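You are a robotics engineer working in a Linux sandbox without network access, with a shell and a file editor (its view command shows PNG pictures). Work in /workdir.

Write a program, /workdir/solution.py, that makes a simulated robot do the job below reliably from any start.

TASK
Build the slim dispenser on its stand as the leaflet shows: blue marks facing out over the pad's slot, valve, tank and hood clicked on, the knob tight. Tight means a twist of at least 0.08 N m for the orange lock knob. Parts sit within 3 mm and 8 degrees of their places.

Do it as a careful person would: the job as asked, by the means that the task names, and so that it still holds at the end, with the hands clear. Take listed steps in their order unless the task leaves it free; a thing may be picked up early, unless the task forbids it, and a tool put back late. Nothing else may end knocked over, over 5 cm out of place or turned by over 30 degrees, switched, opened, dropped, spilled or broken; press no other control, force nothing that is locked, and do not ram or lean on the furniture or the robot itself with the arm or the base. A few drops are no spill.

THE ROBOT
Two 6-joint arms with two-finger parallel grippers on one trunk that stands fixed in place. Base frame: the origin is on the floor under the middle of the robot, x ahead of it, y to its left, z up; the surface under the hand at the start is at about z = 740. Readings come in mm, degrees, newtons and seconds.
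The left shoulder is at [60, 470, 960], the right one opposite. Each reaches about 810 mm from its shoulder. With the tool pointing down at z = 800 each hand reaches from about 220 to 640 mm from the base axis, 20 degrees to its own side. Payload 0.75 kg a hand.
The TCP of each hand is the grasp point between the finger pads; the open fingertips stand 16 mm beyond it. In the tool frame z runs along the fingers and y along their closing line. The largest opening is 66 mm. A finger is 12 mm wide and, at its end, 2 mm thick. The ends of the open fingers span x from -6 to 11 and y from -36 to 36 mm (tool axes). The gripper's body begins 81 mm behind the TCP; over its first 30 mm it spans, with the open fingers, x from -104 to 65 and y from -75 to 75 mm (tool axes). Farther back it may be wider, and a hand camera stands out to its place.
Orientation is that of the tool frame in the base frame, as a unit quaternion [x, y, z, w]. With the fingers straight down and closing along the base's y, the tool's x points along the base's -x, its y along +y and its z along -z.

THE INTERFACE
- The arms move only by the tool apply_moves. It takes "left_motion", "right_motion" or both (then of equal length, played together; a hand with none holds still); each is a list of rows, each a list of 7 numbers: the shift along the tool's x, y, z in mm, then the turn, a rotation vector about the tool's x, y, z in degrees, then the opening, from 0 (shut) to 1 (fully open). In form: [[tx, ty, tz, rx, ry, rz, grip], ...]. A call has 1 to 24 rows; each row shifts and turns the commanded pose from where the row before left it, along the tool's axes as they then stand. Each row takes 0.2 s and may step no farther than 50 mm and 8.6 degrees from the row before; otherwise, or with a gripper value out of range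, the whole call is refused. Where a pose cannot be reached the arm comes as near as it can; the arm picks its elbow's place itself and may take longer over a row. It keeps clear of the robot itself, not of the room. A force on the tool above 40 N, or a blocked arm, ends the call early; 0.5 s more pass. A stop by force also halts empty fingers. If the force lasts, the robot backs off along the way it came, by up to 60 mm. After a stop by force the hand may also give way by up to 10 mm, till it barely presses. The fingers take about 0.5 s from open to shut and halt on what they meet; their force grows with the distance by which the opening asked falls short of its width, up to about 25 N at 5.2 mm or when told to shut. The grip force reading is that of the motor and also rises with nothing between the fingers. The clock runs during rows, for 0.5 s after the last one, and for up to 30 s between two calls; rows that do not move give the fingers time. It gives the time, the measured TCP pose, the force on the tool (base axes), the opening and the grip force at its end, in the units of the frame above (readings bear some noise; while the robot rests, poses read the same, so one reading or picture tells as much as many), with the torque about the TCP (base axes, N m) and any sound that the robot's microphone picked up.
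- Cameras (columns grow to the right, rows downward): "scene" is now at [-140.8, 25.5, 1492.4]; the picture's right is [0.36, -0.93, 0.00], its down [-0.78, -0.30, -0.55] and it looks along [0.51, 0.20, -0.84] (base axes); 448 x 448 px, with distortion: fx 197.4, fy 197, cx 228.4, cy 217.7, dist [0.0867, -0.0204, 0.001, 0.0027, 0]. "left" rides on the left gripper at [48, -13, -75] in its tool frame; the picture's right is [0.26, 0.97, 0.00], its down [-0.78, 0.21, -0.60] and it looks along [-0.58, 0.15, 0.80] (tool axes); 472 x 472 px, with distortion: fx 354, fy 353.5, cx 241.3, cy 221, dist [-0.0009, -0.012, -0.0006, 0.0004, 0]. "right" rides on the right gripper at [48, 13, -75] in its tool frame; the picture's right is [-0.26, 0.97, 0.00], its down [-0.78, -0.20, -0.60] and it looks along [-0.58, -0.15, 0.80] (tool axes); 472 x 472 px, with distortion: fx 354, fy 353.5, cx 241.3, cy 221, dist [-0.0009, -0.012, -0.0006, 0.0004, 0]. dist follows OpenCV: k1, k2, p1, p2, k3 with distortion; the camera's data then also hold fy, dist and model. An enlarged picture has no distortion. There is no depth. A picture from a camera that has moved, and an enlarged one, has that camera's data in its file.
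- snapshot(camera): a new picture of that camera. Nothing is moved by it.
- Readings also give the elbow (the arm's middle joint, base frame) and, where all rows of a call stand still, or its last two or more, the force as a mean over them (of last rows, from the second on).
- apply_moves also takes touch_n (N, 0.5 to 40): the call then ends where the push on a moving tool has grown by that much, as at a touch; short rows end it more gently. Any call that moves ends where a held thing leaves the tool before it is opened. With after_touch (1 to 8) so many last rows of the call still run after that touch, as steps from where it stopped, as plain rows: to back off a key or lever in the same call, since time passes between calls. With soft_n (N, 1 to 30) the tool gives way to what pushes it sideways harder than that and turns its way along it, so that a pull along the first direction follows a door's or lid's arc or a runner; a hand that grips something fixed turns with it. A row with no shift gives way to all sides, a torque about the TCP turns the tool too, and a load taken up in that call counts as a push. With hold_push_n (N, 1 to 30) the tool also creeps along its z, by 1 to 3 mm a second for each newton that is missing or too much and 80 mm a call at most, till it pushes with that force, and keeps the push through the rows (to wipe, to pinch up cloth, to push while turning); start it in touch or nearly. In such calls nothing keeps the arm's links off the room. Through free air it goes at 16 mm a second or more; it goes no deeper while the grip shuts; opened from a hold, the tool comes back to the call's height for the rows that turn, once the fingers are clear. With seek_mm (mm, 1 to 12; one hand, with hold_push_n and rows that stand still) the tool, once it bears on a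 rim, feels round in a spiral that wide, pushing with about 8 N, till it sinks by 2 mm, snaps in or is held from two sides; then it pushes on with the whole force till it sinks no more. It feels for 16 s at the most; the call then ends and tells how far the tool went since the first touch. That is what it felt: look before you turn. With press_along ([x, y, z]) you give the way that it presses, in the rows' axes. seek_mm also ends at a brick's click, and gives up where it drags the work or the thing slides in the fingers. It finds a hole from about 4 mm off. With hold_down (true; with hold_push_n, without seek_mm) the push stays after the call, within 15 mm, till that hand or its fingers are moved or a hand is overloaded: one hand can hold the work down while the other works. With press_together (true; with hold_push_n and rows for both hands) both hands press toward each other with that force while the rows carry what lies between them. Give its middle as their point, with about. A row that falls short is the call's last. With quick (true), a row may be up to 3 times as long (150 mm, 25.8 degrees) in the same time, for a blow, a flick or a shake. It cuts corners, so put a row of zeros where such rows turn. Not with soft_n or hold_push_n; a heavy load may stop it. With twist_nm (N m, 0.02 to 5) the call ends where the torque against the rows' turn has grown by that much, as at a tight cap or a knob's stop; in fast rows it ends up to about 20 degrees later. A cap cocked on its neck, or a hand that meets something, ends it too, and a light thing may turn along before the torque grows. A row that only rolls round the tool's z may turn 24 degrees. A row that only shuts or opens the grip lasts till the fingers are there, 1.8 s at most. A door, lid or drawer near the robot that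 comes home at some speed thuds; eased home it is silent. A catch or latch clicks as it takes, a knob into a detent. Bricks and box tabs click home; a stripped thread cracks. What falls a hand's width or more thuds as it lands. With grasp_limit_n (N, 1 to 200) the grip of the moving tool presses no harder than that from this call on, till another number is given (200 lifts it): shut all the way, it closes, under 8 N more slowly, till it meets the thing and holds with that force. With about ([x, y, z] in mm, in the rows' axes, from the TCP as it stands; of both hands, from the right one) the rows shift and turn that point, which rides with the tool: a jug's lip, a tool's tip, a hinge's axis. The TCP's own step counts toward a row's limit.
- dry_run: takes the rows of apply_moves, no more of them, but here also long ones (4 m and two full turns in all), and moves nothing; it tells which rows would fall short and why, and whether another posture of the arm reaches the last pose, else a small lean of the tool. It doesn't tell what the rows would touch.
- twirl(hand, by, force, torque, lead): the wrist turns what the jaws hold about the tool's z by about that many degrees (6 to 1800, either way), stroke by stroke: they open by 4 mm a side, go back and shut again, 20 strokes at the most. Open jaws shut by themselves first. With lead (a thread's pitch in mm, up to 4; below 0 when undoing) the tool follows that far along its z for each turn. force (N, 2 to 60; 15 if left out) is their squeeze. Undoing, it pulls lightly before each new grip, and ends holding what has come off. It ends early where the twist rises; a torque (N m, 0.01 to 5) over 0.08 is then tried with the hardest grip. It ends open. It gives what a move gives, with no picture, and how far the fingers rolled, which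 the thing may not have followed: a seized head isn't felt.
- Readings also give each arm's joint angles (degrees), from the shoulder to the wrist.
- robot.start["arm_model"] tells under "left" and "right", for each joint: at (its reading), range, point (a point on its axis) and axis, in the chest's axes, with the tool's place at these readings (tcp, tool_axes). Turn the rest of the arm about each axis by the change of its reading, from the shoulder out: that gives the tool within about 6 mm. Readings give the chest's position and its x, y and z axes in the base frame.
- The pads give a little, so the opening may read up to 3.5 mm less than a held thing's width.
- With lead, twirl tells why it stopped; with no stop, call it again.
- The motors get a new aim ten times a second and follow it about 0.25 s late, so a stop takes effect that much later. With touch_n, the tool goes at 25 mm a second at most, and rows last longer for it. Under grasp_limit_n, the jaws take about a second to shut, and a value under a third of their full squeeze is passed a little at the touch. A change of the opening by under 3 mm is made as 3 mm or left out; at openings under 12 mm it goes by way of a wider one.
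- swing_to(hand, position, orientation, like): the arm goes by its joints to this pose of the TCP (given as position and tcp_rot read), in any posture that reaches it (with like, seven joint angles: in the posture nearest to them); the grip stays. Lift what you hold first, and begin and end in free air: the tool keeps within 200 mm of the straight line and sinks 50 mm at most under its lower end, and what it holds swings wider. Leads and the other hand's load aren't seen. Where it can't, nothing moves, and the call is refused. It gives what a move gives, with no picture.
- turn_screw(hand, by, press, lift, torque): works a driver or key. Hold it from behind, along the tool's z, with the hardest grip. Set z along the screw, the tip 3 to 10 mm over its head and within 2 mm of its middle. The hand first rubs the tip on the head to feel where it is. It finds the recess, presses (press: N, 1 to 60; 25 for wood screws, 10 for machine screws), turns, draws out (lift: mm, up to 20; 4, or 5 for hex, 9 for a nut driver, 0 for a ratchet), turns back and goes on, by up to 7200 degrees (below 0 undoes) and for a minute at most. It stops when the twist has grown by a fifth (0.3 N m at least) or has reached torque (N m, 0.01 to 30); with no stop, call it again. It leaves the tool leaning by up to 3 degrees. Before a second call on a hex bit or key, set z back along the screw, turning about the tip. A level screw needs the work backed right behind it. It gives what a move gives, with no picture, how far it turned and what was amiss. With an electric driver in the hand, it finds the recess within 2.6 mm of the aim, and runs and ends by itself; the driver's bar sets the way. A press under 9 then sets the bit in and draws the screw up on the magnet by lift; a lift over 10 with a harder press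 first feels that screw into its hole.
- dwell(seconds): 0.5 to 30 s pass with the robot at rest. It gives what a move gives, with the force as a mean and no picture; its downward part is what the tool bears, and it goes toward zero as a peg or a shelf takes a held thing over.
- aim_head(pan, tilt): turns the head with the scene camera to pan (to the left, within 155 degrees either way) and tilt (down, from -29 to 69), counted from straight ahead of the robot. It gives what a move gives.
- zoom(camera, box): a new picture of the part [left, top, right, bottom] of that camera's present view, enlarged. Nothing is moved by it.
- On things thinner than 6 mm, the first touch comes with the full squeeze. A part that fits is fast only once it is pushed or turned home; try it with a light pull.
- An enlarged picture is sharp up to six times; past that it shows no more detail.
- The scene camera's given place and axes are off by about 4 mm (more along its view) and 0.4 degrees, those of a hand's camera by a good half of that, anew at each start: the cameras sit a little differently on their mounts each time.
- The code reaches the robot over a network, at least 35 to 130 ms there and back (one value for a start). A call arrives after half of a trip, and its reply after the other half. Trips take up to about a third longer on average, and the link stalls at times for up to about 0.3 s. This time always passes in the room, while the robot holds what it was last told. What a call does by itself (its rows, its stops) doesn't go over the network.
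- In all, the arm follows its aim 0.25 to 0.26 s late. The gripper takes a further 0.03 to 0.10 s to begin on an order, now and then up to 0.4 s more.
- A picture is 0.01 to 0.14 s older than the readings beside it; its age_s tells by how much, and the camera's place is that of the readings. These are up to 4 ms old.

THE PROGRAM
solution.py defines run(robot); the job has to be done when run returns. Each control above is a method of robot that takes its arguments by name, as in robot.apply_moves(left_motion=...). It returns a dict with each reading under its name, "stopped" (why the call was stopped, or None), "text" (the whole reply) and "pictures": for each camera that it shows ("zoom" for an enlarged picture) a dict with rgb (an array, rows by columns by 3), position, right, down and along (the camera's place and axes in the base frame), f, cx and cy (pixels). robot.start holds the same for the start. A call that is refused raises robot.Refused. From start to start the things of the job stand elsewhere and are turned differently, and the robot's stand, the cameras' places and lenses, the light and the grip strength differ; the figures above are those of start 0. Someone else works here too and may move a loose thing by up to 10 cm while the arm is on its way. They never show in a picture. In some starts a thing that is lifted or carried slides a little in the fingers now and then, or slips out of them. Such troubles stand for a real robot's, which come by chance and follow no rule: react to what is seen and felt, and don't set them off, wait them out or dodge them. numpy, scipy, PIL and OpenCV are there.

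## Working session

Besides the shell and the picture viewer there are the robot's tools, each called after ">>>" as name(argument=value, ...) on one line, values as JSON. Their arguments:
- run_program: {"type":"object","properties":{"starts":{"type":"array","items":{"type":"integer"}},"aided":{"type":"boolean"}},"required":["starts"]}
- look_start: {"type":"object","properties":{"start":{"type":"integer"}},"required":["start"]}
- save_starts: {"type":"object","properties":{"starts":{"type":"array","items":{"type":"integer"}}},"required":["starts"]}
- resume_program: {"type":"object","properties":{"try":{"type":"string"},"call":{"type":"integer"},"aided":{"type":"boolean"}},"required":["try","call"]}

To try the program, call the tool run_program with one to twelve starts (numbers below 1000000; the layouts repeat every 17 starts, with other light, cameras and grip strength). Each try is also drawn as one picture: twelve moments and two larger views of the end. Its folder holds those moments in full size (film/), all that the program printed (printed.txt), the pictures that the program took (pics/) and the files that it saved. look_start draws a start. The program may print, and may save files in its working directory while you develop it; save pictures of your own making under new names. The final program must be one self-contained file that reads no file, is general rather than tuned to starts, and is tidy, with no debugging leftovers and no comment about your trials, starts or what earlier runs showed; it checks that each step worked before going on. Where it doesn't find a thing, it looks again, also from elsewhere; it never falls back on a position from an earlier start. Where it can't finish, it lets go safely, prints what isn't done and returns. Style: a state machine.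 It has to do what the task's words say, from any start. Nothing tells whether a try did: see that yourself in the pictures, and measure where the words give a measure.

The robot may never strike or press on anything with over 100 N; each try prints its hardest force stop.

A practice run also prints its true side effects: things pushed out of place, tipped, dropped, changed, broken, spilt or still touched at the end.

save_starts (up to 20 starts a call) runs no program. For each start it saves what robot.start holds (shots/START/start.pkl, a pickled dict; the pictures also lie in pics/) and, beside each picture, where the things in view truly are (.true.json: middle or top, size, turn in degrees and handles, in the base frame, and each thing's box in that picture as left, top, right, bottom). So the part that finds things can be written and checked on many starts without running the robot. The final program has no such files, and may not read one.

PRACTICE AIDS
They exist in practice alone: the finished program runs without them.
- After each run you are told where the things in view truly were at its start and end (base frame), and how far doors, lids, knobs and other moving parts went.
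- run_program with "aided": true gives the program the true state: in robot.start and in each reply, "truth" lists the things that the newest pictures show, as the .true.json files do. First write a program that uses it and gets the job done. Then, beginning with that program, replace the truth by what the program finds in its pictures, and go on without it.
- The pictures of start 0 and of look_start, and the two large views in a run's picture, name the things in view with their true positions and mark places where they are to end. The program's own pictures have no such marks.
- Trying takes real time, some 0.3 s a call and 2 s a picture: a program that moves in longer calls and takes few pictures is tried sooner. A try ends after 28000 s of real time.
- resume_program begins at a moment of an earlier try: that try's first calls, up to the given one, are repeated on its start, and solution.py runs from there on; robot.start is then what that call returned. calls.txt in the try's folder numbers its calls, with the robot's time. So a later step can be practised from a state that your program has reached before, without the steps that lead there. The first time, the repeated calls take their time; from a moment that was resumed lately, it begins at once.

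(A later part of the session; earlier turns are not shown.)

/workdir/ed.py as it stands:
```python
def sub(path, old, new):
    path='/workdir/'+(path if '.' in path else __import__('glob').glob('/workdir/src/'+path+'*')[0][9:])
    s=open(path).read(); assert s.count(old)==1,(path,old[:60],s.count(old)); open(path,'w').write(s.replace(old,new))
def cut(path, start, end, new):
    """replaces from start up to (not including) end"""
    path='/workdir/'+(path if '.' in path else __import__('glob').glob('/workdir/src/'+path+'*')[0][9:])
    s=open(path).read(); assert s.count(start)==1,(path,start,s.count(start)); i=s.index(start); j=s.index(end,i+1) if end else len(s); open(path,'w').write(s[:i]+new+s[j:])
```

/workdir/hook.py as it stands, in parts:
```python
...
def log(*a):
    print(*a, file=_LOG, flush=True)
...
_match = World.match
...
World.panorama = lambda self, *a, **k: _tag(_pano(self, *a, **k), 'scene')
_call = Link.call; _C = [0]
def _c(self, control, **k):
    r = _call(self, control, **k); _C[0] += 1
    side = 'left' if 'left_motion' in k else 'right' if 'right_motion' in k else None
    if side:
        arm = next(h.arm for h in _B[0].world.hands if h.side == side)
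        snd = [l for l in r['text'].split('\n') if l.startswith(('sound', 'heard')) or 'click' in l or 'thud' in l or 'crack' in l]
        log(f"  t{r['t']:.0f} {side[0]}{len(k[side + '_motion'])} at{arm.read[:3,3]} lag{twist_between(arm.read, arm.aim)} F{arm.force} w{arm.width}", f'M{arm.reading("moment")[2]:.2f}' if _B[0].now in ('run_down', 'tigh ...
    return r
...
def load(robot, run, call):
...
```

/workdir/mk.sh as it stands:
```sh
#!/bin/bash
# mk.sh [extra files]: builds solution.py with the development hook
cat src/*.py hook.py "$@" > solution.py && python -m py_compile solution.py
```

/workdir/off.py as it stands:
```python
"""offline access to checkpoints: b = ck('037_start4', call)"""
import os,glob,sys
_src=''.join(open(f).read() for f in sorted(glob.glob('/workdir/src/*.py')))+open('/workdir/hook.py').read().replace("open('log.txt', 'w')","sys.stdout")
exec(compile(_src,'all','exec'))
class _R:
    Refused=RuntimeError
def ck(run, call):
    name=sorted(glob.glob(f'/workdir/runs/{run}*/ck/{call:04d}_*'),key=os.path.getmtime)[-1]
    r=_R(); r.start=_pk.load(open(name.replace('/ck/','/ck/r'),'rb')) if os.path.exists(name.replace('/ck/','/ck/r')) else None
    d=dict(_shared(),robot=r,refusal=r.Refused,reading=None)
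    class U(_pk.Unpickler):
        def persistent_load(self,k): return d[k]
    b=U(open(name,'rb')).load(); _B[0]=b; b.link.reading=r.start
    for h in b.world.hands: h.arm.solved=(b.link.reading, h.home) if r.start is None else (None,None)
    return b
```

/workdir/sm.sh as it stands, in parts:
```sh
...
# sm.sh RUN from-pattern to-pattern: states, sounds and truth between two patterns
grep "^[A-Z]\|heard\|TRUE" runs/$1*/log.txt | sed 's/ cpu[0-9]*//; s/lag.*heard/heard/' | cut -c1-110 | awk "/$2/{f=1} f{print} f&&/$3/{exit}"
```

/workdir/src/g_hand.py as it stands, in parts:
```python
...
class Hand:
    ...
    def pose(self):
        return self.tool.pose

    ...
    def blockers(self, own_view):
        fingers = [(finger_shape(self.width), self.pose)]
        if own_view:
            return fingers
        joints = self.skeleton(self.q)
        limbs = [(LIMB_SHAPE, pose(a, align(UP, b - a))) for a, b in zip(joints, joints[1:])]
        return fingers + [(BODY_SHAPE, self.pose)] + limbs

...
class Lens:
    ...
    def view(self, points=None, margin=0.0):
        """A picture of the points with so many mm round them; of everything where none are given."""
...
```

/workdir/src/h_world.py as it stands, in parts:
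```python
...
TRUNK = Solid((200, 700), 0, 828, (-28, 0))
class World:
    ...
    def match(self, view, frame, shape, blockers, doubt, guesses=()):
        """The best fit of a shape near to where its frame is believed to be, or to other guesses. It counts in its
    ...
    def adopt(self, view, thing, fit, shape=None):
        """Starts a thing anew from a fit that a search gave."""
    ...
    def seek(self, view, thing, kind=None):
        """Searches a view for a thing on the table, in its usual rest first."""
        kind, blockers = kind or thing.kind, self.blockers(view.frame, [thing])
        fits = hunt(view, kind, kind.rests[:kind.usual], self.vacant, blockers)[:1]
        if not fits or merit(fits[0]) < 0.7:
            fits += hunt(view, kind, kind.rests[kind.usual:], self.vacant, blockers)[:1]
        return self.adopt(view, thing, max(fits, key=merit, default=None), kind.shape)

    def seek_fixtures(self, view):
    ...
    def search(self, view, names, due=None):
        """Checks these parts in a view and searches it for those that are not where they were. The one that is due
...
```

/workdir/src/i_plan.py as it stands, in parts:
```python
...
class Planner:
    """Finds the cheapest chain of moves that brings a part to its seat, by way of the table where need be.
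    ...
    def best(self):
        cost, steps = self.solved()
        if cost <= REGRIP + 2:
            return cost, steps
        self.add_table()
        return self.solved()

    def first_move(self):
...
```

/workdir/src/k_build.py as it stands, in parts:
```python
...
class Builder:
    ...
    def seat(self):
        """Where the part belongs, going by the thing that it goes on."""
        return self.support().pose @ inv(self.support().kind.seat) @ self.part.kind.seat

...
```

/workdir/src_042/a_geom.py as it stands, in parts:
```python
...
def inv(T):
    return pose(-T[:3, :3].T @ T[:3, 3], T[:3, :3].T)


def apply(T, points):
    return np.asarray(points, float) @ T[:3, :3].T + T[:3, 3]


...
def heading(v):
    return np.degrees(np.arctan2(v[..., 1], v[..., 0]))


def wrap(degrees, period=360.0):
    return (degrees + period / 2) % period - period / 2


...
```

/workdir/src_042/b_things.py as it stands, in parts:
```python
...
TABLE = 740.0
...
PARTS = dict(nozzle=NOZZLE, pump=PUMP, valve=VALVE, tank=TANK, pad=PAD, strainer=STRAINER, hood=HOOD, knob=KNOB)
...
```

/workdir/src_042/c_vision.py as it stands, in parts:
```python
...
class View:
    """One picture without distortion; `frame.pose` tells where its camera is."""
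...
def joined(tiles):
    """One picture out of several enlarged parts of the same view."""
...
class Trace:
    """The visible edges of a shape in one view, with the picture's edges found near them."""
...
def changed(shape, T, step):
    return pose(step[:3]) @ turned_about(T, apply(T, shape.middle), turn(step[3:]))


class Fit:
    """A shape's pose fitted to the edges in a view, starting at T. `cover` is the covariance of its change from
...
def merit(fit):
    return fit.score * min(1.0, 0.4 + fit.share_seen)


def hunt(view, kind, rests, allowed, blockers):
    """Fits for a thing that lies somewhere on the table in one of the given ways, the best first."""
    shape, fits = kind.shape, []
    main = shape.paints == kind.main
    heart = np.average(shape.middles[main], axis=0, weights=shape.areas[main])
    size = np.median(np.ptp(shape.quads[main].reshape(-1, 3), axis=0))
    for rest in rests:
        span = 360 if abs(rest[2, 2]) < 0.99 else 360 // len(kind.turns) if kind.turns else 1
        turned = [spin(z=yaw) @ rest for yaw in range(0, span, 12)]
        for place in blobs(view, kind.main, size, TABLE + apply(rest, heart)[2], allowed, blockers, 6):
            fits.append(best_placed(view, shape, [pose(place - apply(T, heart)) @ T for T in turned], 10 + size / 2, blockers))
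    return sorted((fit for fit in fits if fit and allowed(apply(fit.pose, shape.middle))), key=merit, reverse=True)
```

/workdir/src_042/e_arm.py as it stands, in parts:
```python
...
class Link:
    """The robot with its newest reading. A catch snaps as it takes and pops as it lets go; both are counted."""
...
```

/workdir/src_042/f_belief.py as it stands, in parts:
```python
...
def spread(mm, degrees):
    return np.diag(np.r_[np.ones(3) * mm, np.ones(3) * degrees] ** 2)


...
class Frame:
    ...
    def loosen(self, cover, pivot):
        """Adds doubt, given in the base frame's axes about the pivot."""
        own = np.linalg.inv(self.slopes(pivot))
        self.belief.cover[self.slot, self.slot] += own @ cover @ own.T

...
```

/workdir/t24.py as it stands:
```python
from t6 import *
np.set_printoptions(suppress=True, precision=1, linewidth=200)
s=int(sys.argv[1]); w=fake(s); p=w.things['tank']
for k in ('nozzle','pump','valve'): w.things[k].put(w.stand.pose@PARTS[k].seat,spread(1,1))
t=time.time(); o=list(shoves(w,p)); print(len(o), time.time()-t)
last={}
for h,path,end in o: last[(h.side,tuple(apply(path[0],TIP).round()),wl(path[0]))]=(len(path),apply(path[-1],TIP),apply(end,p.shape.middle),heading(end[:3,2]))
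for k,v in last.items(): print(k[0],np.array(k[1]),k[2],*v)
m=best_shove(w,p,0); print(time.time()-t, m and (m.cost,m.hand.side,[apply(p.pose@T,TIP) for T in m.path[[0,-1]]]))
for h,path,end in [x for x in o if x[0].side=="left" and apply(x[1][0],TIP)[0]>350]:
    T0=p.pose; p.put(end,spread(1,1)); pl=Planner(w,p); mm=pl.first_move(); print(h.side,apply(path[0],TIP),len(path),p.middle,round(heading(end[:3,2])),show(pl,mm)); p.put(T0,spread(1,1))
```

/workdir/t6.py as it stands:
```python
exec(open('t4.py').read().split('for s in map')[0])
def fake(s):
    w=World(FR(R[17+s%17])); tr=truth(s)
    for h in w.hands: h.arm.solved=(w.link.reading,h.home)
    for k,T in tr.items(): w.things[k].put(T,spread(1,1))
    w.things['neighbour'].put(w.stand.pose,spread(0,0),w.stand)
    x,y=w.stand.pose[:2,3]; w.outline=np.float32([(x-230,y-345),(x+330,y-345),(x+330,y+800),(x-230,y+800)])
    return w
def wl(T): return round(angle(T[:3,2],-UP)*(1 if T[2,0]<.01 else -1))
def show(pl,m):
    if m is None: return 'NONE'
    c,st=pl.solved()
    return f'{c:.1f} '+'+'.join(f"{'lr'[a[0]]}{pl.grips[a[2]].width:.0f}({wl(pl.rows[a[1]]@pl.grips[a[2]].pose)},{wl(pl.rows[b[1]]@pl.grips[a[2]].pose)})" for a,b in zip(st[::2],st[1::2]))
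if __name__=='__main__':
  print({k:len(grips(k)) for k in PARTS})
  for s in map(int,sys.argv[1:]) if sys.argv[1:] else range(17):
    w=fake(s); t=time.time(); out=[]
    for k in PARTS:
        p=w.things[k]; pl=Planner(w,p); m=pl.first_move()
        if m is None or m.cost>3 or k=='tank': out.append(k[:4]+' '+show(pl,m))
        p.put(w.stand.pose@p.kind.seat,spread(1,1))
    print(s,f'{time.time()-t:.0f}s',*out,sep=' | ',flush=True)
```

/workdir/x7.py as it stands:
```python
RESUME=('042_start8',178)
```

View /tmp/a.png

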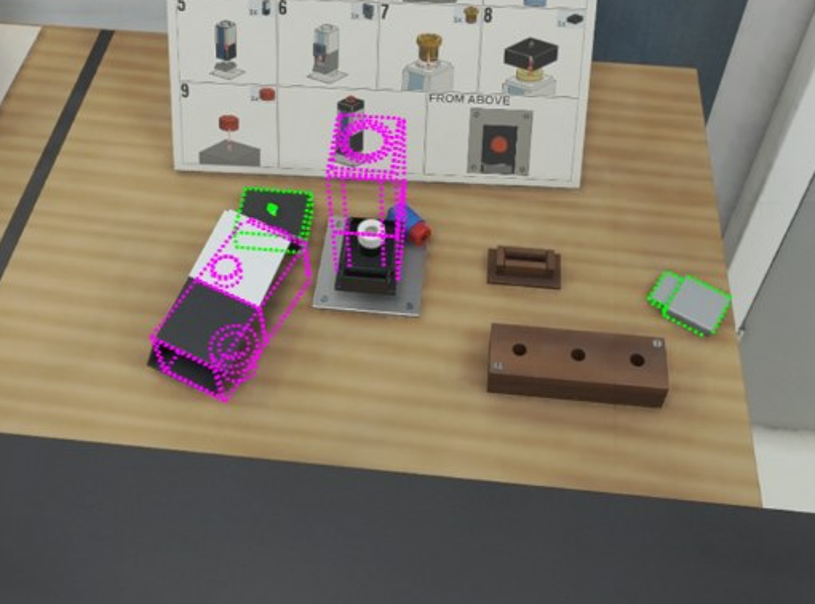

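```bash
cd /workdir && python - <<'E'
from ed import *
sub('c','''def hunt(view, kind''','''def propped(view, shape, T, blockers):
    """The best fit near a level pose, for a thing that lies with one end on something else."""
    def grounded(T):
        sight = apply(T, shape.middle) - view.eye
        return pose(sight * (TABLE - apply(T, shape.points)[:, 2].min()) / sight[2]) @ T

    def refit(T, cover):
        return Fit(view, shape, grounded(T), cover, blockers=blockers, reaches=(12, 9, 6, 4, 2, 2))

    starts = [changed(shape, T, np.array([0, 0, 0, x, y, z])) for x, y, z in product((-7, 7), (-7, 7), (-10, 0, 10))]
    return refit(max((refit(start, spread(12.0, 8.0)) for start in starts), key=merit).pose, np.diag([2, 2, 0.5, 3, 3, 3]) ** 2)


def hunt(view, kind''')
sub('h','''        return self.adopt(view, thing, max(fits, key=merit, default=None), kind.shape)
''','''        best = max(fits, key=merit, default=None)
        if self.adopt(view, thing, best, kind.shape) or best is None or merit(best) < 0.25:
            return thing.found
        if self.adopt(view, thing, propped(view, kind.shape, best.pose, blockers), kind.shape):
            thing.loosen(spread(2.0, 2.0), thing.middle)
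        return thing.found
''')
E
ls runs/043_start8/ck | grep -v ^r | tail -8; ls runs/043_start8/pics | grep png | tr '\n' ' ' | tail -c 900
```

```text
0352_approach_tank.pkl
0352_plan_tank.pkl
0367_carry_tank.pkl
0369_recover_tank.pkl
0369_survey_tank.pkl
0377_scout_tank.pkl
0395_recover_tank.pkl
0395_survey_tank.pkl
ng 289_zoom.png 290_zoom.png 291_zoom.png 292_zoom.png 296_zoom.png 298_zoom.png 303_zoom.png 304_zoom.png 305_zoom.png 306_zoom.png 307_zoom.png 308_zoom.png 312_zoom.png 314_zoom.png 319_zoom.png 320_zoom.png 321_zoom.png 322_zoom.png 323_zoom.png 324_zoom.png 328_zoom.png 330_zoom.png 332_zoom.png 334_zoom.png 337_zoom.png 339_zoom.png 342_zoom.png 343_zoom.png 344_zoom.png 348_zoom.png 349_zoom.png 351_zoom.png 352_zoom.png 354_zoom.png 355_zoom.png 357_zoom.png 358_zoom.png 360_zoom.png 361_zoom.png 371_zoom.png 372_zoom.png 373_zoom.png 380_zoom.png 381_zoom.png 382_zoom.png 387_zoom.png 388_zoom.png 389_zoom.png 390_zoom.png 391_zoom.png 392_zoom.png 396_zoom.png 398_zoom.png 400_zoom.png 402_zoom.png 406_zoom.png 408_zoom.png 414_zoom.png 415_zoom.png 416_zoom.png 417_zoom.png 418_zoom.png 419_zoom.png 421_zoom.png 425_zoom.png 428_zoom.png 431_zoom.png 435_zoom.png 438_zoom.png 
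```

```bash
cd /workdir && cat runs/043_start8/pics/387_zoom.json | head -c 600; cat >> off.py <<'E'
import json
def pic(run,n):
    f=glob.glob(f'/workdir/runs/{run}*/pics/{n:03d}_*.png')[0]; d=json.load(open(f[:-3]+'json'))
    d['rgb']=np.array(_Image.open(f).convert('RGB')); return d
def pano(b,run,n): return View(joined([pic(run,k) for k in range(n,n+6)]),b.world.head.frame)
_Image.Image.save0=_Image.Image.save
E
cat > t27.py <<'E'
from off import *
import time
b=ck('043_start8',395); w=b.world; v=pano(b,'043_start8',387)
for n in ('tank','strainer','knob','pump'):
    w.things[n].found=False
for n in ('tank','strainer','knob','pump'):
    t=time.time(); w.seek(v,w.things[n]); print(time.time()-t)
p=w.things['tank']; pl=Planner(w,p); print(pl.first_move() and pl.best())
E
python t27.py
```

```text
{"position": [-127.9, 8.3, 1503.8], "right": [0.105, -0.9945, 0.0], "down": [-0.7399, -0.0781, -0.6681], "along": [0.6644, 0.0702, -0.7441], "f": 868.2, "cx": 686.9, "cy": 416.0, "age_s": 0.048}      seek tank True (0.89, array([499.1, -41.6, 773. ]), array([ 0., -1.,  0.]))
3.0241641998291016
      seek strainer True (0.8, array([300.2, 195.6, 758.5]), array([0., 0., 1.]))
0.19429993629455566
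      seek knob True (0.82, array([397.7, 227.8, 747. ]), array([-0., -0.,  1.]))
0.17617249488830566
      seek pump True (np.float64(0.61), array([469.4,  68.1, 754.1]), array([-0.9,  0.3,  0. ]))
0.38028454780578613
(np.float64(5.793057752295586), [(np.int64(1), np.int64(0), np.int64(22)), (np.int64(1), np.int64(1), np.int64(22))])
```

```bash
cd /workdir && sed -i 's/387)/414)/' t27.py && python t27.py
```

```text
      seek tank False (0.37, array([349.2, 203.6, 768. ]), array([ 0.9, -0.4, -0. ]))
      seek tank True (0.77, array([349.5, 216.6, 775.6]), array([ 1. , -0.2,  0. ]))
4.385775327682495
      seek strainer False None
0.17622709274291992
      seek knob False None
0.17420077323913574
      seek pump True (np.float64(0.62), array([469.4,  68. , 754.1]), array([-0.9,  0.4,  0. ]))
0.4664907455444336
(np.float64(11.340161177173218), [(np.int64(0), np.int64(0), np.int64(52)), (np.int64(0), np.int64(3959), np.int64(52)), (np.int64(0), np.int64(3959), np.int64(6)), (np.int64(0), np.int64(1), np.int64(6))])
```

```bash
cd /workdir && cat >> hook.py <<'E'
_srch = World.search
def _srch2(self, view, names, due=None):
    if getattr(view, 'who', '') == 'scene':
        for n in PARTS:
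            if n not in _B[0].todo:
                th = self.things[n]; bl = self.blockers(view.frame, [th]); tr = Trace(view, th.shape, th.pose, bl)
                if tr.share_seen > 0.5 and len(tr.points) >= 15:
                    f = _match(self, view, th, th.shape, bl, spread(0.5, 0.5)); log('      stock', n, round(tr.share_seen, 2), round(f.likeness, 2))
    return _srch(self, view, names, due)
World.search = _srch2
E
python t24.py 8 | tail -16; ./mk.sh x7.py
```

```text
right [384.  28. 768.] 20 8 [299.9  31.3 768. ] [245.2  97.8 768. ] -35.010374701733255
1.4393374919891357 (np.float64(4.617846763953217), 'left', [array([358.4, 118.3, 768. ]), array([331.4,  21.1, 768. ])])
left [358.4 118.3 768. ] 5 [285.8  60.8 768. ] -30 7.7 r59(-20,70)
left [358.4 118.3 768. ] 6 [282.9  56.2 768. ] -34 5.0 r59(-20,70)
left [358.4 118.3 768. ] 7 [279.6  51.8 768. ] -39 3.9 r59(-20,70)
left [358.4 118.3 768. ] 8 [275.9  47.7 768. ] -44 5.7 r59(-20,70)
left [358.4 118.3 768. ] 9 [272.   43.9 768. ] -49 3.5 r59(-35,55)
left [358.4 118.3 768. ] 10 [267.7  40.5 768. ] -54 3.2 r59(-35,55)
left [358.4 118.3 768. ] 11 [263.1  37.5 768. ] -59 3.2 r59(-35,55)
left [358.4 118.3 768. ] 12 [258.3  34.9 768. ] -64 3.4 r59(-35,55)
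left [358.4 118.3 768. ] 13 [253.3  32.6 768. ] -69 5.2 r59(-35,55)
left [358.4 118.3 768. ] 14 [248.1  30.8 768. ] -73 5.4 r59(-35,55)
left [383.6  27.5 768. ] 5 [267.6  84.9 768. ] -25 15.8 l59(11,11)+l59(-35,55)+l56(25,25)
left [383.6  27.5 768. ] 6 [259.9  88.8 768. ] -28 11.0 l59(-20,70)+l56(25,25)
left [383.6  27.5 768. ] 7 [252.4  93.1 768. ] -32 7.8 r59(-20,70)
left [383.6  27.5 768. ] 8 [245.2  97.8 768. ] -35 6.1 r59(-20,70)
```

>>> resume_program(try="042_start8", call=178, aided=true)

```text
start 8: the program ran to its end; ended at 1416 s after 1018 calls; force stops 0; side effects: none; picture: runs/045_start8/film.png
truly, at the start (base frame, mm): white nozzle middle [282.0, -152.0, 760.0], turned -146.0 degrees; blue pump middle [325.0, -100.0, 784.0], turned -90.0 degrees; grey push pad middle [435.0, -55.0, 775.0], turned -90.0 degrees; yellow strainer middle [302.0, 195.0, 758.0], turned 159.0 degrees; red valve middle [325.0, -150.0, 776.0], turned -90.0 degrees; dispenser tank body middle [292.0, 76.0, 768.0], turned -15.0 degrees; tank hood middle [461.0, 192.0, 757.0], turned -180.0 degrees; orange lock knob middle [400.0, 227.0, 747.0], turned -161.0 degrees; dispenser leaflet middle [628.0, 104.0, 873.0], turned -88.0 degrees
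truly, at the end (base frame, mm): white nozzle middle [420.0, 91.0, 782.0], turned -64.0 degrees; blue pump middle [421.0, 91.0, 812.0], turned -29.0 degrees; grey push pad middle [379.0, 90.0, 807.0], turned -90.0 degrees; red valve middle [421.0, 91.0, 832.0], turned -161.0 degrees; dispenser tank body middle [420.0, 90.0, 852.0], turned -91.0 degrees; tank hood middle [420.0, 90.0, 935.0], turned -91.0 degrees; orange lock knob middle [420.0, 90.0, 950.0], turned -43.0 degrees; blue cartridge middle [400.0, 570.0, 772.0], turned -90.0 degrees; chrome push cap middle [440.0, 740.0, 861.0], turned -90.0 degrees
truly, parts that move: light switch rocker turns from -7 (shut) to 7 (open) degrees: 7 at the start, 7 to 7 on the way, 7 at the end
The dispenser is built.
snaps 4 pops 1 unheard 0 twists [0.07, 0.02, 0.11, 0.12, 0.12] strokes 16 5
SETBACKS | grasp:the strainer is not where it was | slid strainer 0.52>0.62 3mm | slid hood 0.58>0.76 3mm | insert:the hood does not go in | insert:the hood does not go in
```

```bash
cd /workdir && grep "^[A-Z]\|heard\|SLID\|stock" runs/045_start8/log.txt | grep -v "^RUN_DOWN\|^ALIGN hood" | sed 's/ cpu[0-9]*//; s/lag.*heard/heard/' | cut -c1-120 | head -130
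```

```text
RESUMED survey
SURVEY #178
      stock pump 0.65 0.58
      stock valve 1.0 0.8
PLAN #187
APPROACH tank left 0 20 4.5 shove #187
SHOVE #190
SURVEY #195
      stock pump 0.63 0.58
      stock valve 1.0 0.83
PLAN #202
APPROACH tank right 59 35 5.2 seat #202
GRASP #205
LIFT #214
CARRY #216
ALIGN tank right 60.0 35 0.6 seat #221
INSERT tank [ 0.2 12.2  0.5] 1 0 #238
CLICK tank [0.8 1.3 0.2] 1 0 #246
  t303 r4 at[408.   71.6 929.4] heard: snap
RELEASE tank [ 2.4 -0.2  1.2] 2 0 #249
VERIFY tank [ 2.4 -0.2  1.2] 2 0 #251
SURVEY #253
      stock tank 0.94 0.72
PLAN #262
APPROACH pad left 46 55 3.1 seat #262
GRASP #266
LIFT #275
CARRY #277
ALIGN pad left 46.3 54 1.2 seat #283
INSERT pad [ 0.4 18.6  0.8] 2 0 #295
RELEASE pad [ 0.3 -0.1  0.6] 2 0 #310
VERIFY pad [ 0.3 -0.1  0.6] 2 0 #312
SURVEY #314
      stock tank 0.91 0.72
      stock pad 0.81 0.94
PLAN #323
APPROACH strainer left 40.6 25 0.0 seat #323
GRASP #326
SETBACK the strainer is not where it was
RECOVER #328
SURVEY #328
      stock tank 0.91 0.72
      stock pad 0.81 0.94
PLAN #335
APPROACH strainer left 40.6 35 0.1 seat #335
GRASP #338
LIFT #347
CARRY #349
ALIGN strainer left 41.0 35 0.1 seat #354
      SLID strainer 0.52 0.62 [-2.5 -1.2  0.5 -2.1  1.6  0.2]
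INSERT strainer [ 1.5 27.8  2. ] 2 0 #372
RELEASE strainer [1.  1.1 3.7] 2 0 #388
VERIFY strainer [1.  1.1 3.7] 2 0 #390
SURVEY #392
      stock tank 0.73 0.71
      stock pad 0.81 0.94
      stock strainer 0.64 0.85
PLAN #401
APPROACH hood left 56 25 0.0 seat #401
GRASP #404
LIFT #413
      SLID hood 0.58 0.76 [-0.3 -2.3 -0.9  0.7  0.5 -0.2]
CARRY #415
INSERT hood [ 0.7 10.4  0.4] 2 0 #435
INSERT hood [ 0.4 10.2  0.4] 2 0 #459
INSERT hood [1.  8.8 0.7] 2 0 #479
INSERT hood [ 0.3 10.4  0.5] 2 0 #496
INSERT hood [ 0.5 11.   0.5] 2 0 #518
INSERT hood [ 1.  12.6  0.7] 2 0 #539
INSERT hood [ 1.3 10.   0.8] 2 0 #558
INSERT hood [ 0.9 13.6  0.9] 2 0 #577
SETBACK the hood does not go in
RECOVER #589
LIFT #590
CARRY #592
INSERT hood [ 0.6 10.4  0.5] 2 0 #614
INSERT hood [ 0.9 10.1  1.2] 2 0 #642
INSERT hood [ 2.  10.5  1.4] 2 0 #663
INSERT hood [ 1.  11.7  0.6] 2 0 #683
INSERT hood [ 1.  10.4  1. ] 2 0 #711
INSERT hood [1.3 9.8 0.2] 2 0 #736
INSERT hood [ 0.8 11.1  0.4] 2 0 #761
INSERT hood [1.2 6.3 0.5] 2 0 #775
INSERT hood [2.4 5.1 0.9] 2 0 #783
INSERT hood [ 0.7 11.3  0.5] 2 0 #797
INSERT hood [1.3 4.5 1.4] 2 0 #811
SETBACK the hood does not go in
RECOVER #823
LIFT #824
CARRY #826
INSERT hood [ 1.3 10.4  1.2] 2 0 #849
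INSERT hood [ 0.4 10.5  1. ] 2 0 #873
CLICK hood [1.2 3.  2.6] 2 0 #884
RELEASE hood [1.8 1.3 1.7] 2 0 #888
VERIFY hood [1.8 1.3 1.7] 2 0 #890
PRESS hood [ 1.1 -0.1  1.4] 2 0 #892
  t884 l4 at[421.2  89.6 959.7] heard: snap
VERIFY hood [1.4 0.  1.7] 3 0 #907
SURVEY #908
      stock pad 0.81 0.94
      stock hood 0.94 0.8
PLAN #915
APPROACH knob left 26.6 25 0.0 seat #915
GRASP #918
LIFT #927
CARRY #929
ALIGN knob left 27.2 25 0.0 seat #934
INSERT knob [ 0.1 12.3  0.2] 3 0 #947
RELEASE knob [0.4 5.8 0.5] 3 0 #956
VERIFY knob [0.4 5.8 0.5] 3 0 #958
WIND #960
  t961 l1 at[421.3  95.4 972.9] heard: pop
TIGHTEN [0.5 1.5 0.9] None [] #1108
TIGHTEN [0.5 1.3 0.7] 0.036879337588691934 [] #1116
TIGHTEN [0.5 1.4 0.6] 0.036879337588691934 [0.07] #1125
TIGHTEN [0.5 1.3 0.7] 0.036879337588691934 [0.02] #1134
TIGHTEN [0.5 1.3 0.6] 0.036879337588691934 [0.11] #1143
TIGHTEN [0.5 1.3 0.7] 0.036879337588691934 [0.12] #1152
VERIFY knob [0.5 1.4 0.6] 3 1 #1161
PRESS knob [0.3 1.9 1. ] 3 1 #1162
VERIFY knob [0.4 1.6 0.6] 3 1 #1179
PRESS knob [1.  2.2 1.5] 3 1 #1180
  t1409 l4 at[421.   93.6 960.1] heard: snap
VERIFY knob [0.5 1.7 0.8] 4 1 #1194
SURVEY #1195
```

```bash
cd /workdir && cat pk.py | head -30; awk '/^APPROACH hood/{f=1} f{print} /^INSERT hood/{n++} n==3{exit}' runs/045_start8/log.txt | cut -c1-190 | sed -n '14,100p'
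```

```text
import json,numpy as np
from PIL import Image
def load(f):
    f=f.replace('.png','')
    d=json.load(open(f+'.json')); d={k:(np.array(v) if isinstance(v,list) else v) for k,v in d.items()}
    d['rgb']=np.array(Image.open(f+'.png').convert('RGB')); return d
def ray(p,u,v):
    d=p['along']+p['right']*(u-p['cx'])/p['f']+p['down']*(v-p['cy'])/p['f']; return d/np.linalg.norm(d)
def onz(p,u,v,z):
    d=ray(p,u,v); return p['position']+d*(z-p['position'][2])/d[2]
  t494 l1 at[467.6 197.  767.9] lag[ 0.   3.  -2.3  0.7 -0.3 -0. ] F[-1.1  0.7  0.8] w54.8  {'grasp_limit_n': 200} 
   TRUE  hood(463, 191, 757, 1)
      83 True hood s=0.77 p=1.00 v=0.97 d=[ 1.9 -0.9  0.4 -0.3 -0.5 -0.2]  at[464.5 191.  757.4] inhand[ 0.4  0.1 -0. ] [-0.6  0.1 -0. ]
LIFT cpu52 #413
  t496 l5 at[470.  195.4 804.6] lag[ 3.4  0.5  9.2 -0.  -1.5 -0.2] F[ 1.3  0.1 -1.6] w55.2   
   TRUE  hood(466, 190, 787, 1)
      SLID hood 0.58 0.76 [-0.3 -2.3 -0.9  0.7  0.5 -0.2]
      84 True hood s=0.76 p=1.00 v=0.92 d=[ 0.1 -0.1 -8.   0.8  0.7 -0.2]  at[467.6 189.5 786. ] inhand[ 3.9 -0.   7.2] [ 0.1  0.9 -0.2]
CARRY cpu53 #415
  t502 l24 at[429.7 111.4 996.2] lag[ 0.3 -0.3  0.7  0.1 -0.4 -0.2] F[-1.8  2.2 -0.7] w55.1   
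  t504 l2 at[ 423.2   95.6 1001.7] lag[-0.7 -1.5 -2.5  0.3 -0.1 -0.1] F[-1.1  0.9 -0.6] w55.1   
   TRUE  hood(427, 90, 988, 1)
      85 True hood s=0.72 p=1.00 v=0.92 d=[ 0.8  0.1 -2.2 -0.2  1.1 -0.1]  seat[ 7.7  0.5 53.6] [   0.4   -0.9 -179.2] inhand[0.4 0.1 2.1] [ 0.2  1.1 -0. ]
      86 True hood s=0.73 p=1.00 v=0.92 d=[ 0.1 -0.  -0.2 -0.   0.   0. ]  seat[ 7.7  0.5 53.5] [   0.4   -0.9 -179.2] inhand[0.4 0.1 2.2] [ 0.2  1.1 -0. ]
      86 None tank  seat[-0.1  0.   0.4] [0.  0.1 0.4]
      86 None stand 
  t508 r14 at[ 341.6  -93.  1137.3] lag[ 4.5  0.6  1.7  0.5 -0.5  0.7] F[-2.  -3.  -1.8] w66.0   
ALIGN hood left 56.3 25 0.0 seat cpu54 #420
   TRUE  hood(427, 90, 987, 1)
      87 True hood s=0.71 p=1.00 v=0.92 d=[ 0.1 -0.  -0.1  0.   0.   0. ]  seat[ 7.7  0.3 53. ] [   0.2   -0.9 -179.2] inhand[0.4 0.1 2.3] [ 0.2  1.1 -0. ]
      87 None tank  seat[-0.1  0.   0.4] [0.  0.1 0.4]
      87 None stand 
      88 True tank s=0.69 p=0.85 v=0.53 d=[-0.1 -0.7 -1.   0.4 -0.1 -0.1]  seat[-0.1  0.1  0.4] [0.1 0.  0.4]
      88 True hood s=0.80 p=1.00 v=0.53 d=[ 0.1  2.  -1.4 -0.  -0.8  0.1]  seat[ 7.9  1.8 52.1] [   1.2   -0.9 -179.1] inhand[0.3 0.1 2.3] [ 0.2  1.1 -0. ]
      88 None stand 
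  t510 l5 at[416.2  94.5 988.3] lag[-2.8 -0.4  1.8  0.  -0.6 -0.3] F[ 0.4 -2.1  0.6] w55.1   
   TRUE  hood(419, 89, 974, 0)
      89 True hood s=0.69 p=1.00 v=0.92 d=[ 0.  0. -0.  0.  0.  0.]  seat[ 0.7  0.8 39.1] [   0.6   -0.4 -179. ] inhand[0.3 0.1 2.3] [ 0.2  1.1 -0. ]
      89 None tank  seat[-0.1  0.1  0.4] [0.1 0.1 0.4]
      89 None stand 
      90 True tank s=0.71 p=1.00 v=0.43 d=[ 0.   0.7  1.  -0.5 -0.1  0.2]  seat[-0.2  0.   0.4] [0.  0.1 0.4]
      90 True hood s=0.77 p=1.00 v=0.51 d=[-0.6  0.  -0.3 -0.1 -0.2 -0.1]  seat[ 0.4  0.3 38.6] [   0.8   -0.3 -179.2] inhand[0.3 0.1 2.3] [ 0.2  1.  -0. ]
      90 None stand 
  t512 l4 at[414.9  93.3 974.7] lag[-2.   0.6 -5.1  0.7 -0.1 -0.3] F[ 1.1 -0.2  2.5] w55.1   
   TRUE  hood(418, 87, 961, 1)
      91 True hood s=0.70 p=1.00 v=0.92 d=[ 0. -0. -0.  0.  0.  0.]  seat[-0.8 -1.7 25. ] [   1.4   -1.5 -179.4] inhand[0.3 0.1 2.3] [ 0.2  1.1 -0. ]
      91 None tank  seat[-0.1  0.   0.4] [0.  0.1 0.4]
      91 None stand 
      92 True tank s=0.74 p=0.92 v=0.38 d=[-0.4  0.  -0.1 -0.3 -0.   0.1]  seat[-0.1  0.   0.4] [0.  0.1 0.4]
      92 True hood s=0.80 p=1.00 v=0.48 d=[ 0.   0.  -0.2 -0.  -0.   0.1]  seat[-0.8 -1.8 24.9] [   1.4   -1.4 -179.4] inhand[0.3 0.1 2.3] [ 0.2  1.1 -0. ]
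      92 None stand 
  t514 l2 at[413.9  93.  965.3] lag[ 2.8  2.1 -1.7  0.4  0.  -0.3] F[-2.   1.9 -0.3] w55.1   
   TRUE  hood(417, 87, 950, 1)
      93 True hood s=0.76 p=1.00 v=0.91 d=[-0.2 -0.  -0.2 -0.  -0.5  0.1]  seat[-2.3 -1.5 15.3] [  -0.     0.2 -179.3] inhand[0.4 0.1 2.3] [ 0.2  1.  -0.1]
      93 None tank  seat[-0.1  0.   0.4] [0.  0.1 0.4]
      93 None stand 
   TRUE  hood(416, 87, 950, 1)
      94 True tank s=0.80 p=0.94 v=0.29 d=[ 1.2  0.2  0.4 -0.1 -0.2 -0.2]  seat[-0.1 -0.   0.4] [0.  0.1 0.4]
      94 True hood s=0.81 p=1.00 v=0.46 d=[-0.1  0.4 -0.8  0.1  0.3 -0.1]  seat[-2.6 -1.5 14.9] [  -0.2    0.3 -179.3] inhand[0.4 0.1 2.3] [ 0.2  1.  -0.1]
      94 None stand 
  t516 l2 at[416.5  93.1 961.5] lag[ 2.2  4.8 -4.8  0.8  0.1 -0.2] F[-0.1 -0.7  1.3] w55.1   
   TRUE  hood(420, 87, 947, 0)
      95 True hood s=0.70 p=1.00 v=0.92 d=[ 0.1  0.   0.   0.   0.1 -0. ]  seat[-0.1 -1.7 11. ] [  -0.2   -0.2 -179.4] inhand[0.4 0.1 2.3] [ 0.2  1.  -0. ]
      95 None tank  seat[-0.1  0.   0.4] [0.  0.  0.4]
      95 None stand 
      96 True tank s=0.82 p=0.94 v=0.25 d=[ 0.3 -0.1 -0.1 -0.2 -0.  -0.2]  seat[-0.1 -0.   0.4] [0.  0.  0.4]
      96 True hood s=0.78 p=1.00 v=0.44 d=[ 0.9  0.4  0.3  0.  -0.1 -0.1]  seat[ 0.4 -1.5 11.3] [  -0.2   -0.2 -179.4] inhand[0.4 0.1 2.3] [ 0.2  1.  -0. ]
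      96 None stand 
  t518 l1 at[415.6  94.6 961. ] lag[ 2.8  4.3 -0.1  0.5 -0.2 -0.3] F[ 0.5 -1.6 -0.5] w55.1   
INSERT hood [ 0.7 10.4  0.4] 2 0 cpu57 #435
  t518 l1 at[416.5  94.9 958.3] lag[ 2.7  4.4 -4.1  0.6 -0.1 -0.1] F[ 0.9 -1.1  0.1] w55.1   
  t519 l1 at[416.7  94.7 956.7] lag[ 2.5  4.5 -4.5  0.7 -0.1  0. ] F[ 0.3 -0.9  0.9] w55.1   
  t520 l1 at[417.   95.5 956. ] lag[-0.8  1.2 -5.3  0.7 -0.1 -0.3] F[ 0.5 -0.4  0.7] w55.1   
  t521 l1 at[417.   95.2 955.3] lag[-1.6  0.6 -6.1  0.8  0.2 -0.3] F[0.5 0.  2.7] w55.1   
  t522 l1 at[417.3  95.  955.2] lag[-1.9  0.8 -7.5  0.8  0.2 -0.3] F[0.5 0.4 3.2] w55.1   
  t522 l1 at[417.5  94.9 955.1] lag[-2.1  0.9 -8.9  0.7  0.3 -0.2] F[-0.4 -1.1  6.6] w55.1   
  t523 l1 at[417.5  94.9 955. ] lag[ -2.2   0.9 -10.3   0.7   0.6  -0.1] F[-0.5 -0.8 10. ] w55.1   
  t524 l1 at[417.5  94.9 955. ] lag[ -2.5   0.9 -11.8   0.7   0.6  -0.1] F[-1.7  0.8  8.7] w55.1   
  t525 l1 at[417.5  94.9 955. ] lag[ -2.9   0.9 -13.3   0.7   0.6  -0.1] F[-1.9  1.  10.3] w55.1   
  t526 l4 at[417.5  94.9 955. ] lag[ -2.9   3.6 -12.7   1.4   1.4   0.1] F[-0.1 -0.8  9.1] w55.1   
   TRUE  hood(421, 89, 941, 0)
      97 True hood s=0.76 p=1.00 v=0.92 d=[-0.2 -0.  -0.1  0.1 -0.1  0.1]  seat[1.5 0.  4.8] [   0.9   -0.  -179.5] inhand[0.6 0.1 2.4] [ 0.1  0.9 -0.1]
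      98 True hood s=0.76 p=1.00 v=0.91 d=[-0. -0.  0. -0.  0. -0.]  seat[1.5 0.  4.8] [   0.9   -0.  -179.5] inhand[0.6 0.1 2.4] [ 0.1  0.9 -0.1]
      98 None tank  seat[-0.2 -0.   0.4] [0.  0.1 0.4]
      98 None stand 
      99 True tank s=0.79 p=0.94 v=0.23 d=[-0.5 -0.1 -0.2 -0.2  0.1 -0.2]  seat[-0.3 -0.   0.4] [-0.   0.1  0.4]
      99 True hood s=0.80 p=1.00 v=0.45 d=[ 0.2  0.3  0.2 -0.1  0.4 -0.1]  seat[1.6 0.1 4.9] [   0.7   -0.1 -179.5] inhand[0.6 0.1 2.3] [ 0.1  1.  -0.1]
      99 None stand 
  t529 l4 at[417.3  94.9 955.1] lag[ 1.1  1.3  3.3 -0.1 -0.6 -0. ] F[ 0.2  0.2 -0.2] w55.1   
  t530 l2 at[417.   95.9 961.7] lag[-1.1 -2.3  7.9 -0.4 -1.1 -0.6] F[-0.7  0.8 -1.5] w55.1   
ALIGN hood left 56.3 25 0.0 seat cpu58 #450
   TRUE  hood(420, 90, 948, 1)
      100 True hood s=0.76 p=1.00 v=0.91 d=[-0.  -0.  -0.  -0.  -0.1  0. ]  seat[ 0.9  1.7 11.6] [  -0.2    0.6 -179. ] inhand[0.6 0.1 2.3] [ 0.1  1.  -0.1]
      100 None tank  seat[-0.4 -0.1  0.3] [-0.   0.1  0.4]
      100 None stand 
      101 True tank s=0.79 p=0.99 v=0.31 d=[-0.2  0.3 -0.  -0.2  0.   0.2]  seat[-0.4 -0.1  0.3] [-0.   0.1  0.4]
      101 True hood s=0.78 p=1.00 v=0.45 d=[ 0.2  0.1  0.2 -0.1 -0.   0. ]  seat[ 0.9  1.7 11.7] [  -0.1    0.6 -179. ] inhand[0.6 0.1 2.3] [ 0.1  1.  -0.1]
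```

```bash
cd /workdir && cat > hp.py <<'E'
"""hp.py RUN: where the hood landed at each peck"""
import sys,glob,re,numpy as np
np.set_printoptions(suppress=True,precision=1)
for r in sorted(glob.glob('runs/'+sys.argv[1]+'*')):
    print(r); ins=False; hood=tank=None; tr=''
    for l in open(r+'/log.txt'):
        if re.match('[A-Z]',l):
            if ins and hood is not None: print('  ',(hood-tank)[:3],'rot',(hood-tank)[3:5],round(((hood-tank)[5]+90)%180-90,1),tr,l.split()[0])
            ins=l.startswith('INSERT hood')
        m=re.search(r'(hood|tank) .*seat\[(.*?)\] \[(.*?)\]',l)
        if m:
            v=np.array(list(map(float,(m[2]+' '+m[3]).split())))
            if m[1]=='hood':
                if abs(v[5])>170:
                    from scipy.spatial.transform import Rotation as R
                    v[3:]=(R.from_rotvec(v[3:],degrees=True)*R.from_rotvec([0,0,180],degrees=True)).as_rotvec(degrees=True)
                hood=v
            else: tank=v
        m=re.search(r'TRUE.*hood(\(.*?\))',l)
        if m: tr=m[1]
E
python hp.py 045; python hp.py 042; python hp.py 041
```

```text
runs/045_start8
   [1.9 0.1 4.5] rot [-0.1 -0.5] 0.1 (421, 89, 941, 0) ALIGN
   [0.4 0.9 5. ] rot [-0.3 -0.4] -0.7 (419, 89, 941, 0) ALIGN
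   [0.3 0.3 5.4] rot [-0.4 -0.4] -0.8 (419, 89, 941, 1) ALIGN
   [-0.8  1.   4.9] rot [-0.3 -0.3] -1.0 (418, 89, 941, 0) ALIGN
   [-0.4  0.   4.9] rot [-0.1 -0.3] -0.7 (419, 88, 941, 0) ALIGN
   [2.3 1.7 5.7] rot [-1.  -0.5] 0.4 (421, 90, 942, 1) ALIGN
   [ 0.1 -1.1  5.2] rot [ 0.2 -0.4] -0.7 (419, 87, 941, 0) ALIGN
   [-1.7  0.5  5.2] rot [ 0.  -0.5] -1.3 (417, 89, 941, 0) SETBACK
   [ 1.8 -0.7  4.7] rot [-0.2 -0.2] -1.3 (421, 88, 941, 0) ALIGN
   [-0.1 -0.   5.1] rot [-0.9 -0.1] -0.5 (420, 89, 941, 1) ALIGN
   [-0.1  0.6  5.5] rot [-1.4  0.4] -0.9 (421, 90, 942, 1) ALIGN
   [-0.4 -1.4  4.8] rot [-0.7  0.4] -1.5 (421, 88, 941, 0) ALIGN
   [-1.7  0.4  2.1] rot [-1.4 -4.4] 0.3 (418, 90, 938, 5) ALIGN
   [ 0.4 -0.8  4.6] rot [-0.8  0.4] -0.8 (422, 89, 941, 0) ALIGN
   [-1.3 -3.4  4.4] rot [-0.6  0.2] -0.4 (420, 86, 941, 0) INSERT
   [-1.7 -2.2  4.3] rot [-0.5  0.2] -0.1 (419, 87, 941, 0) INSERT
   [-2.4 -2.3  4.3] rot [-0.5  0.3] 0.0 (419, 87, 941, 0) ALIGN
   [-1.2 -0.3  4.3] rot [-0.9 -0.7] -1.0 (419, 90, 941, 1) INSERT
   [-1.6 -0.8  4.3] rot [-0.9 -0.1] -1.7 (419, 89, 941, 0) SETBACK
   [-1.2 -3.7  4.4] rot [-0.3  0.1] -0.5 (420, 86, 941, 0) ALIGN
   [-1.6 -0.8  3. ] rot [-1.4 -2.1] 0.2 (419, 90, 939, 3) CLICK
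runs/042_start0
   [ 0.9 -0.1  7.5] rot [-1.1 -0.7] -0.3 (420, 91, 942, 2) ALIGN
   [-0.1 -0.1  1.1] rot [-0.3 -0.4] 0.0 (419, 90, 936, 1) CLICK
runs/042_start10
runs/042_start6
   [0.7 0.3 6.4] rot [0.1 0.5] 0.0 (420, 91, 941, 0) ALIGN
   [0.3 0.1 6.2] rot [0.2 0.6] 0.0 (420, 91, 941, 0) ALIGN
   [ 0.6 -0.1  1.4] rot [0.2 0.5] -0.3 (420, 90, 936, 0) CLICK
runs/042_start8
runs/041_start0
runs/041_start2
   [ 1.  -0.1  7. ] rot [0.3 0. ] 0.0 (471, 40, 942, 1) ALIGN
   [ 0.6 -0.1  1.6] rot [-0.5 -0.6] 0.5 (470, 40, 936, 1) CLICK
runs/041_start3
   [-0.1 -1.2  2.2] rot [ 0.7 -0.8] 0.5 (519, -11, 937, 1) CLICK
runs/041_start5
   [-1.1  0.1  5.3] rot [-0.2  0.1] 1.6 (518, -8, 941, 0) ALIGN
   [-1.3  0.   5.3] rot [-0.3  0.1] 0.9 (518, -8, 941, 0) ALIGN
   [-0.6 -0.5  5.4] rot [0.  0.2] 0.6 (519, -8, 941, 0) ALIGN
   [ 0.5 -1.8  5.3] rot [-0.4  0.2] 1.5 (520, -9, 941, 0) ALIGN
   [-1.6 -0.5  5.6] rot [-0.3  0.1] 0.5 (518, -8, 941, 0) ALIGN
   [ 1.4 -0.4  6.1] rot [ 0.3 -0.4] 0.2 (521, -8, 942, 1) ALIGN
   [-0.4 -1.8  5.2] rot [-0.3 -0.9] 0.1 (519, -10, 941, 1) ALIGN
   [0.5 0.  5.9] rot [ 0.  -0.2] 0.7 (520, -8, 942, 1) SETBACK
   [ 0.5 -0.5  6. ] rot [-0.2 -0.2] -0.5 (520, -9, 941, 1) ALIGN
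   [-0.8 -1.4  6. ] rot [ 0.2 -1.1] 0.2 (519, -10, 941, 2) ALIGN
   [0.1 0.2 7.1] rot [ 0.4 -1.4] 0.9 (519, -8, 942, 2) ALIGN
   [ 0.6 -1.4  1.1] rot [-0.1 -0.8] -0.1 (520, -10, 936, 1) CLICK
```

```bash
cd /workdir
python - <<'E'
from ed import *
sub('hook.py',"""r['stopped'] or '', *snd)""","""r['stopped'] or '', *snd, _hoodrel())""")
sub('hook.py',"""_call = Link.call;""","""def _hoodrel():
    b = _B[0]
    if b.now not in ('align', 'insert') or b.part.name != 'hood': return ''
    E = inv(b.seat()) @ b.part.pose
    return f'HOOD {E[0,3]:.2f} {E[1,3]:.2f} {E[2,3]:.2f} {wrap(heading(E[:3,0]), 180):.2f}'
_call = Link.call;""")
E
./mk.sh
```

```text
(no output)
```

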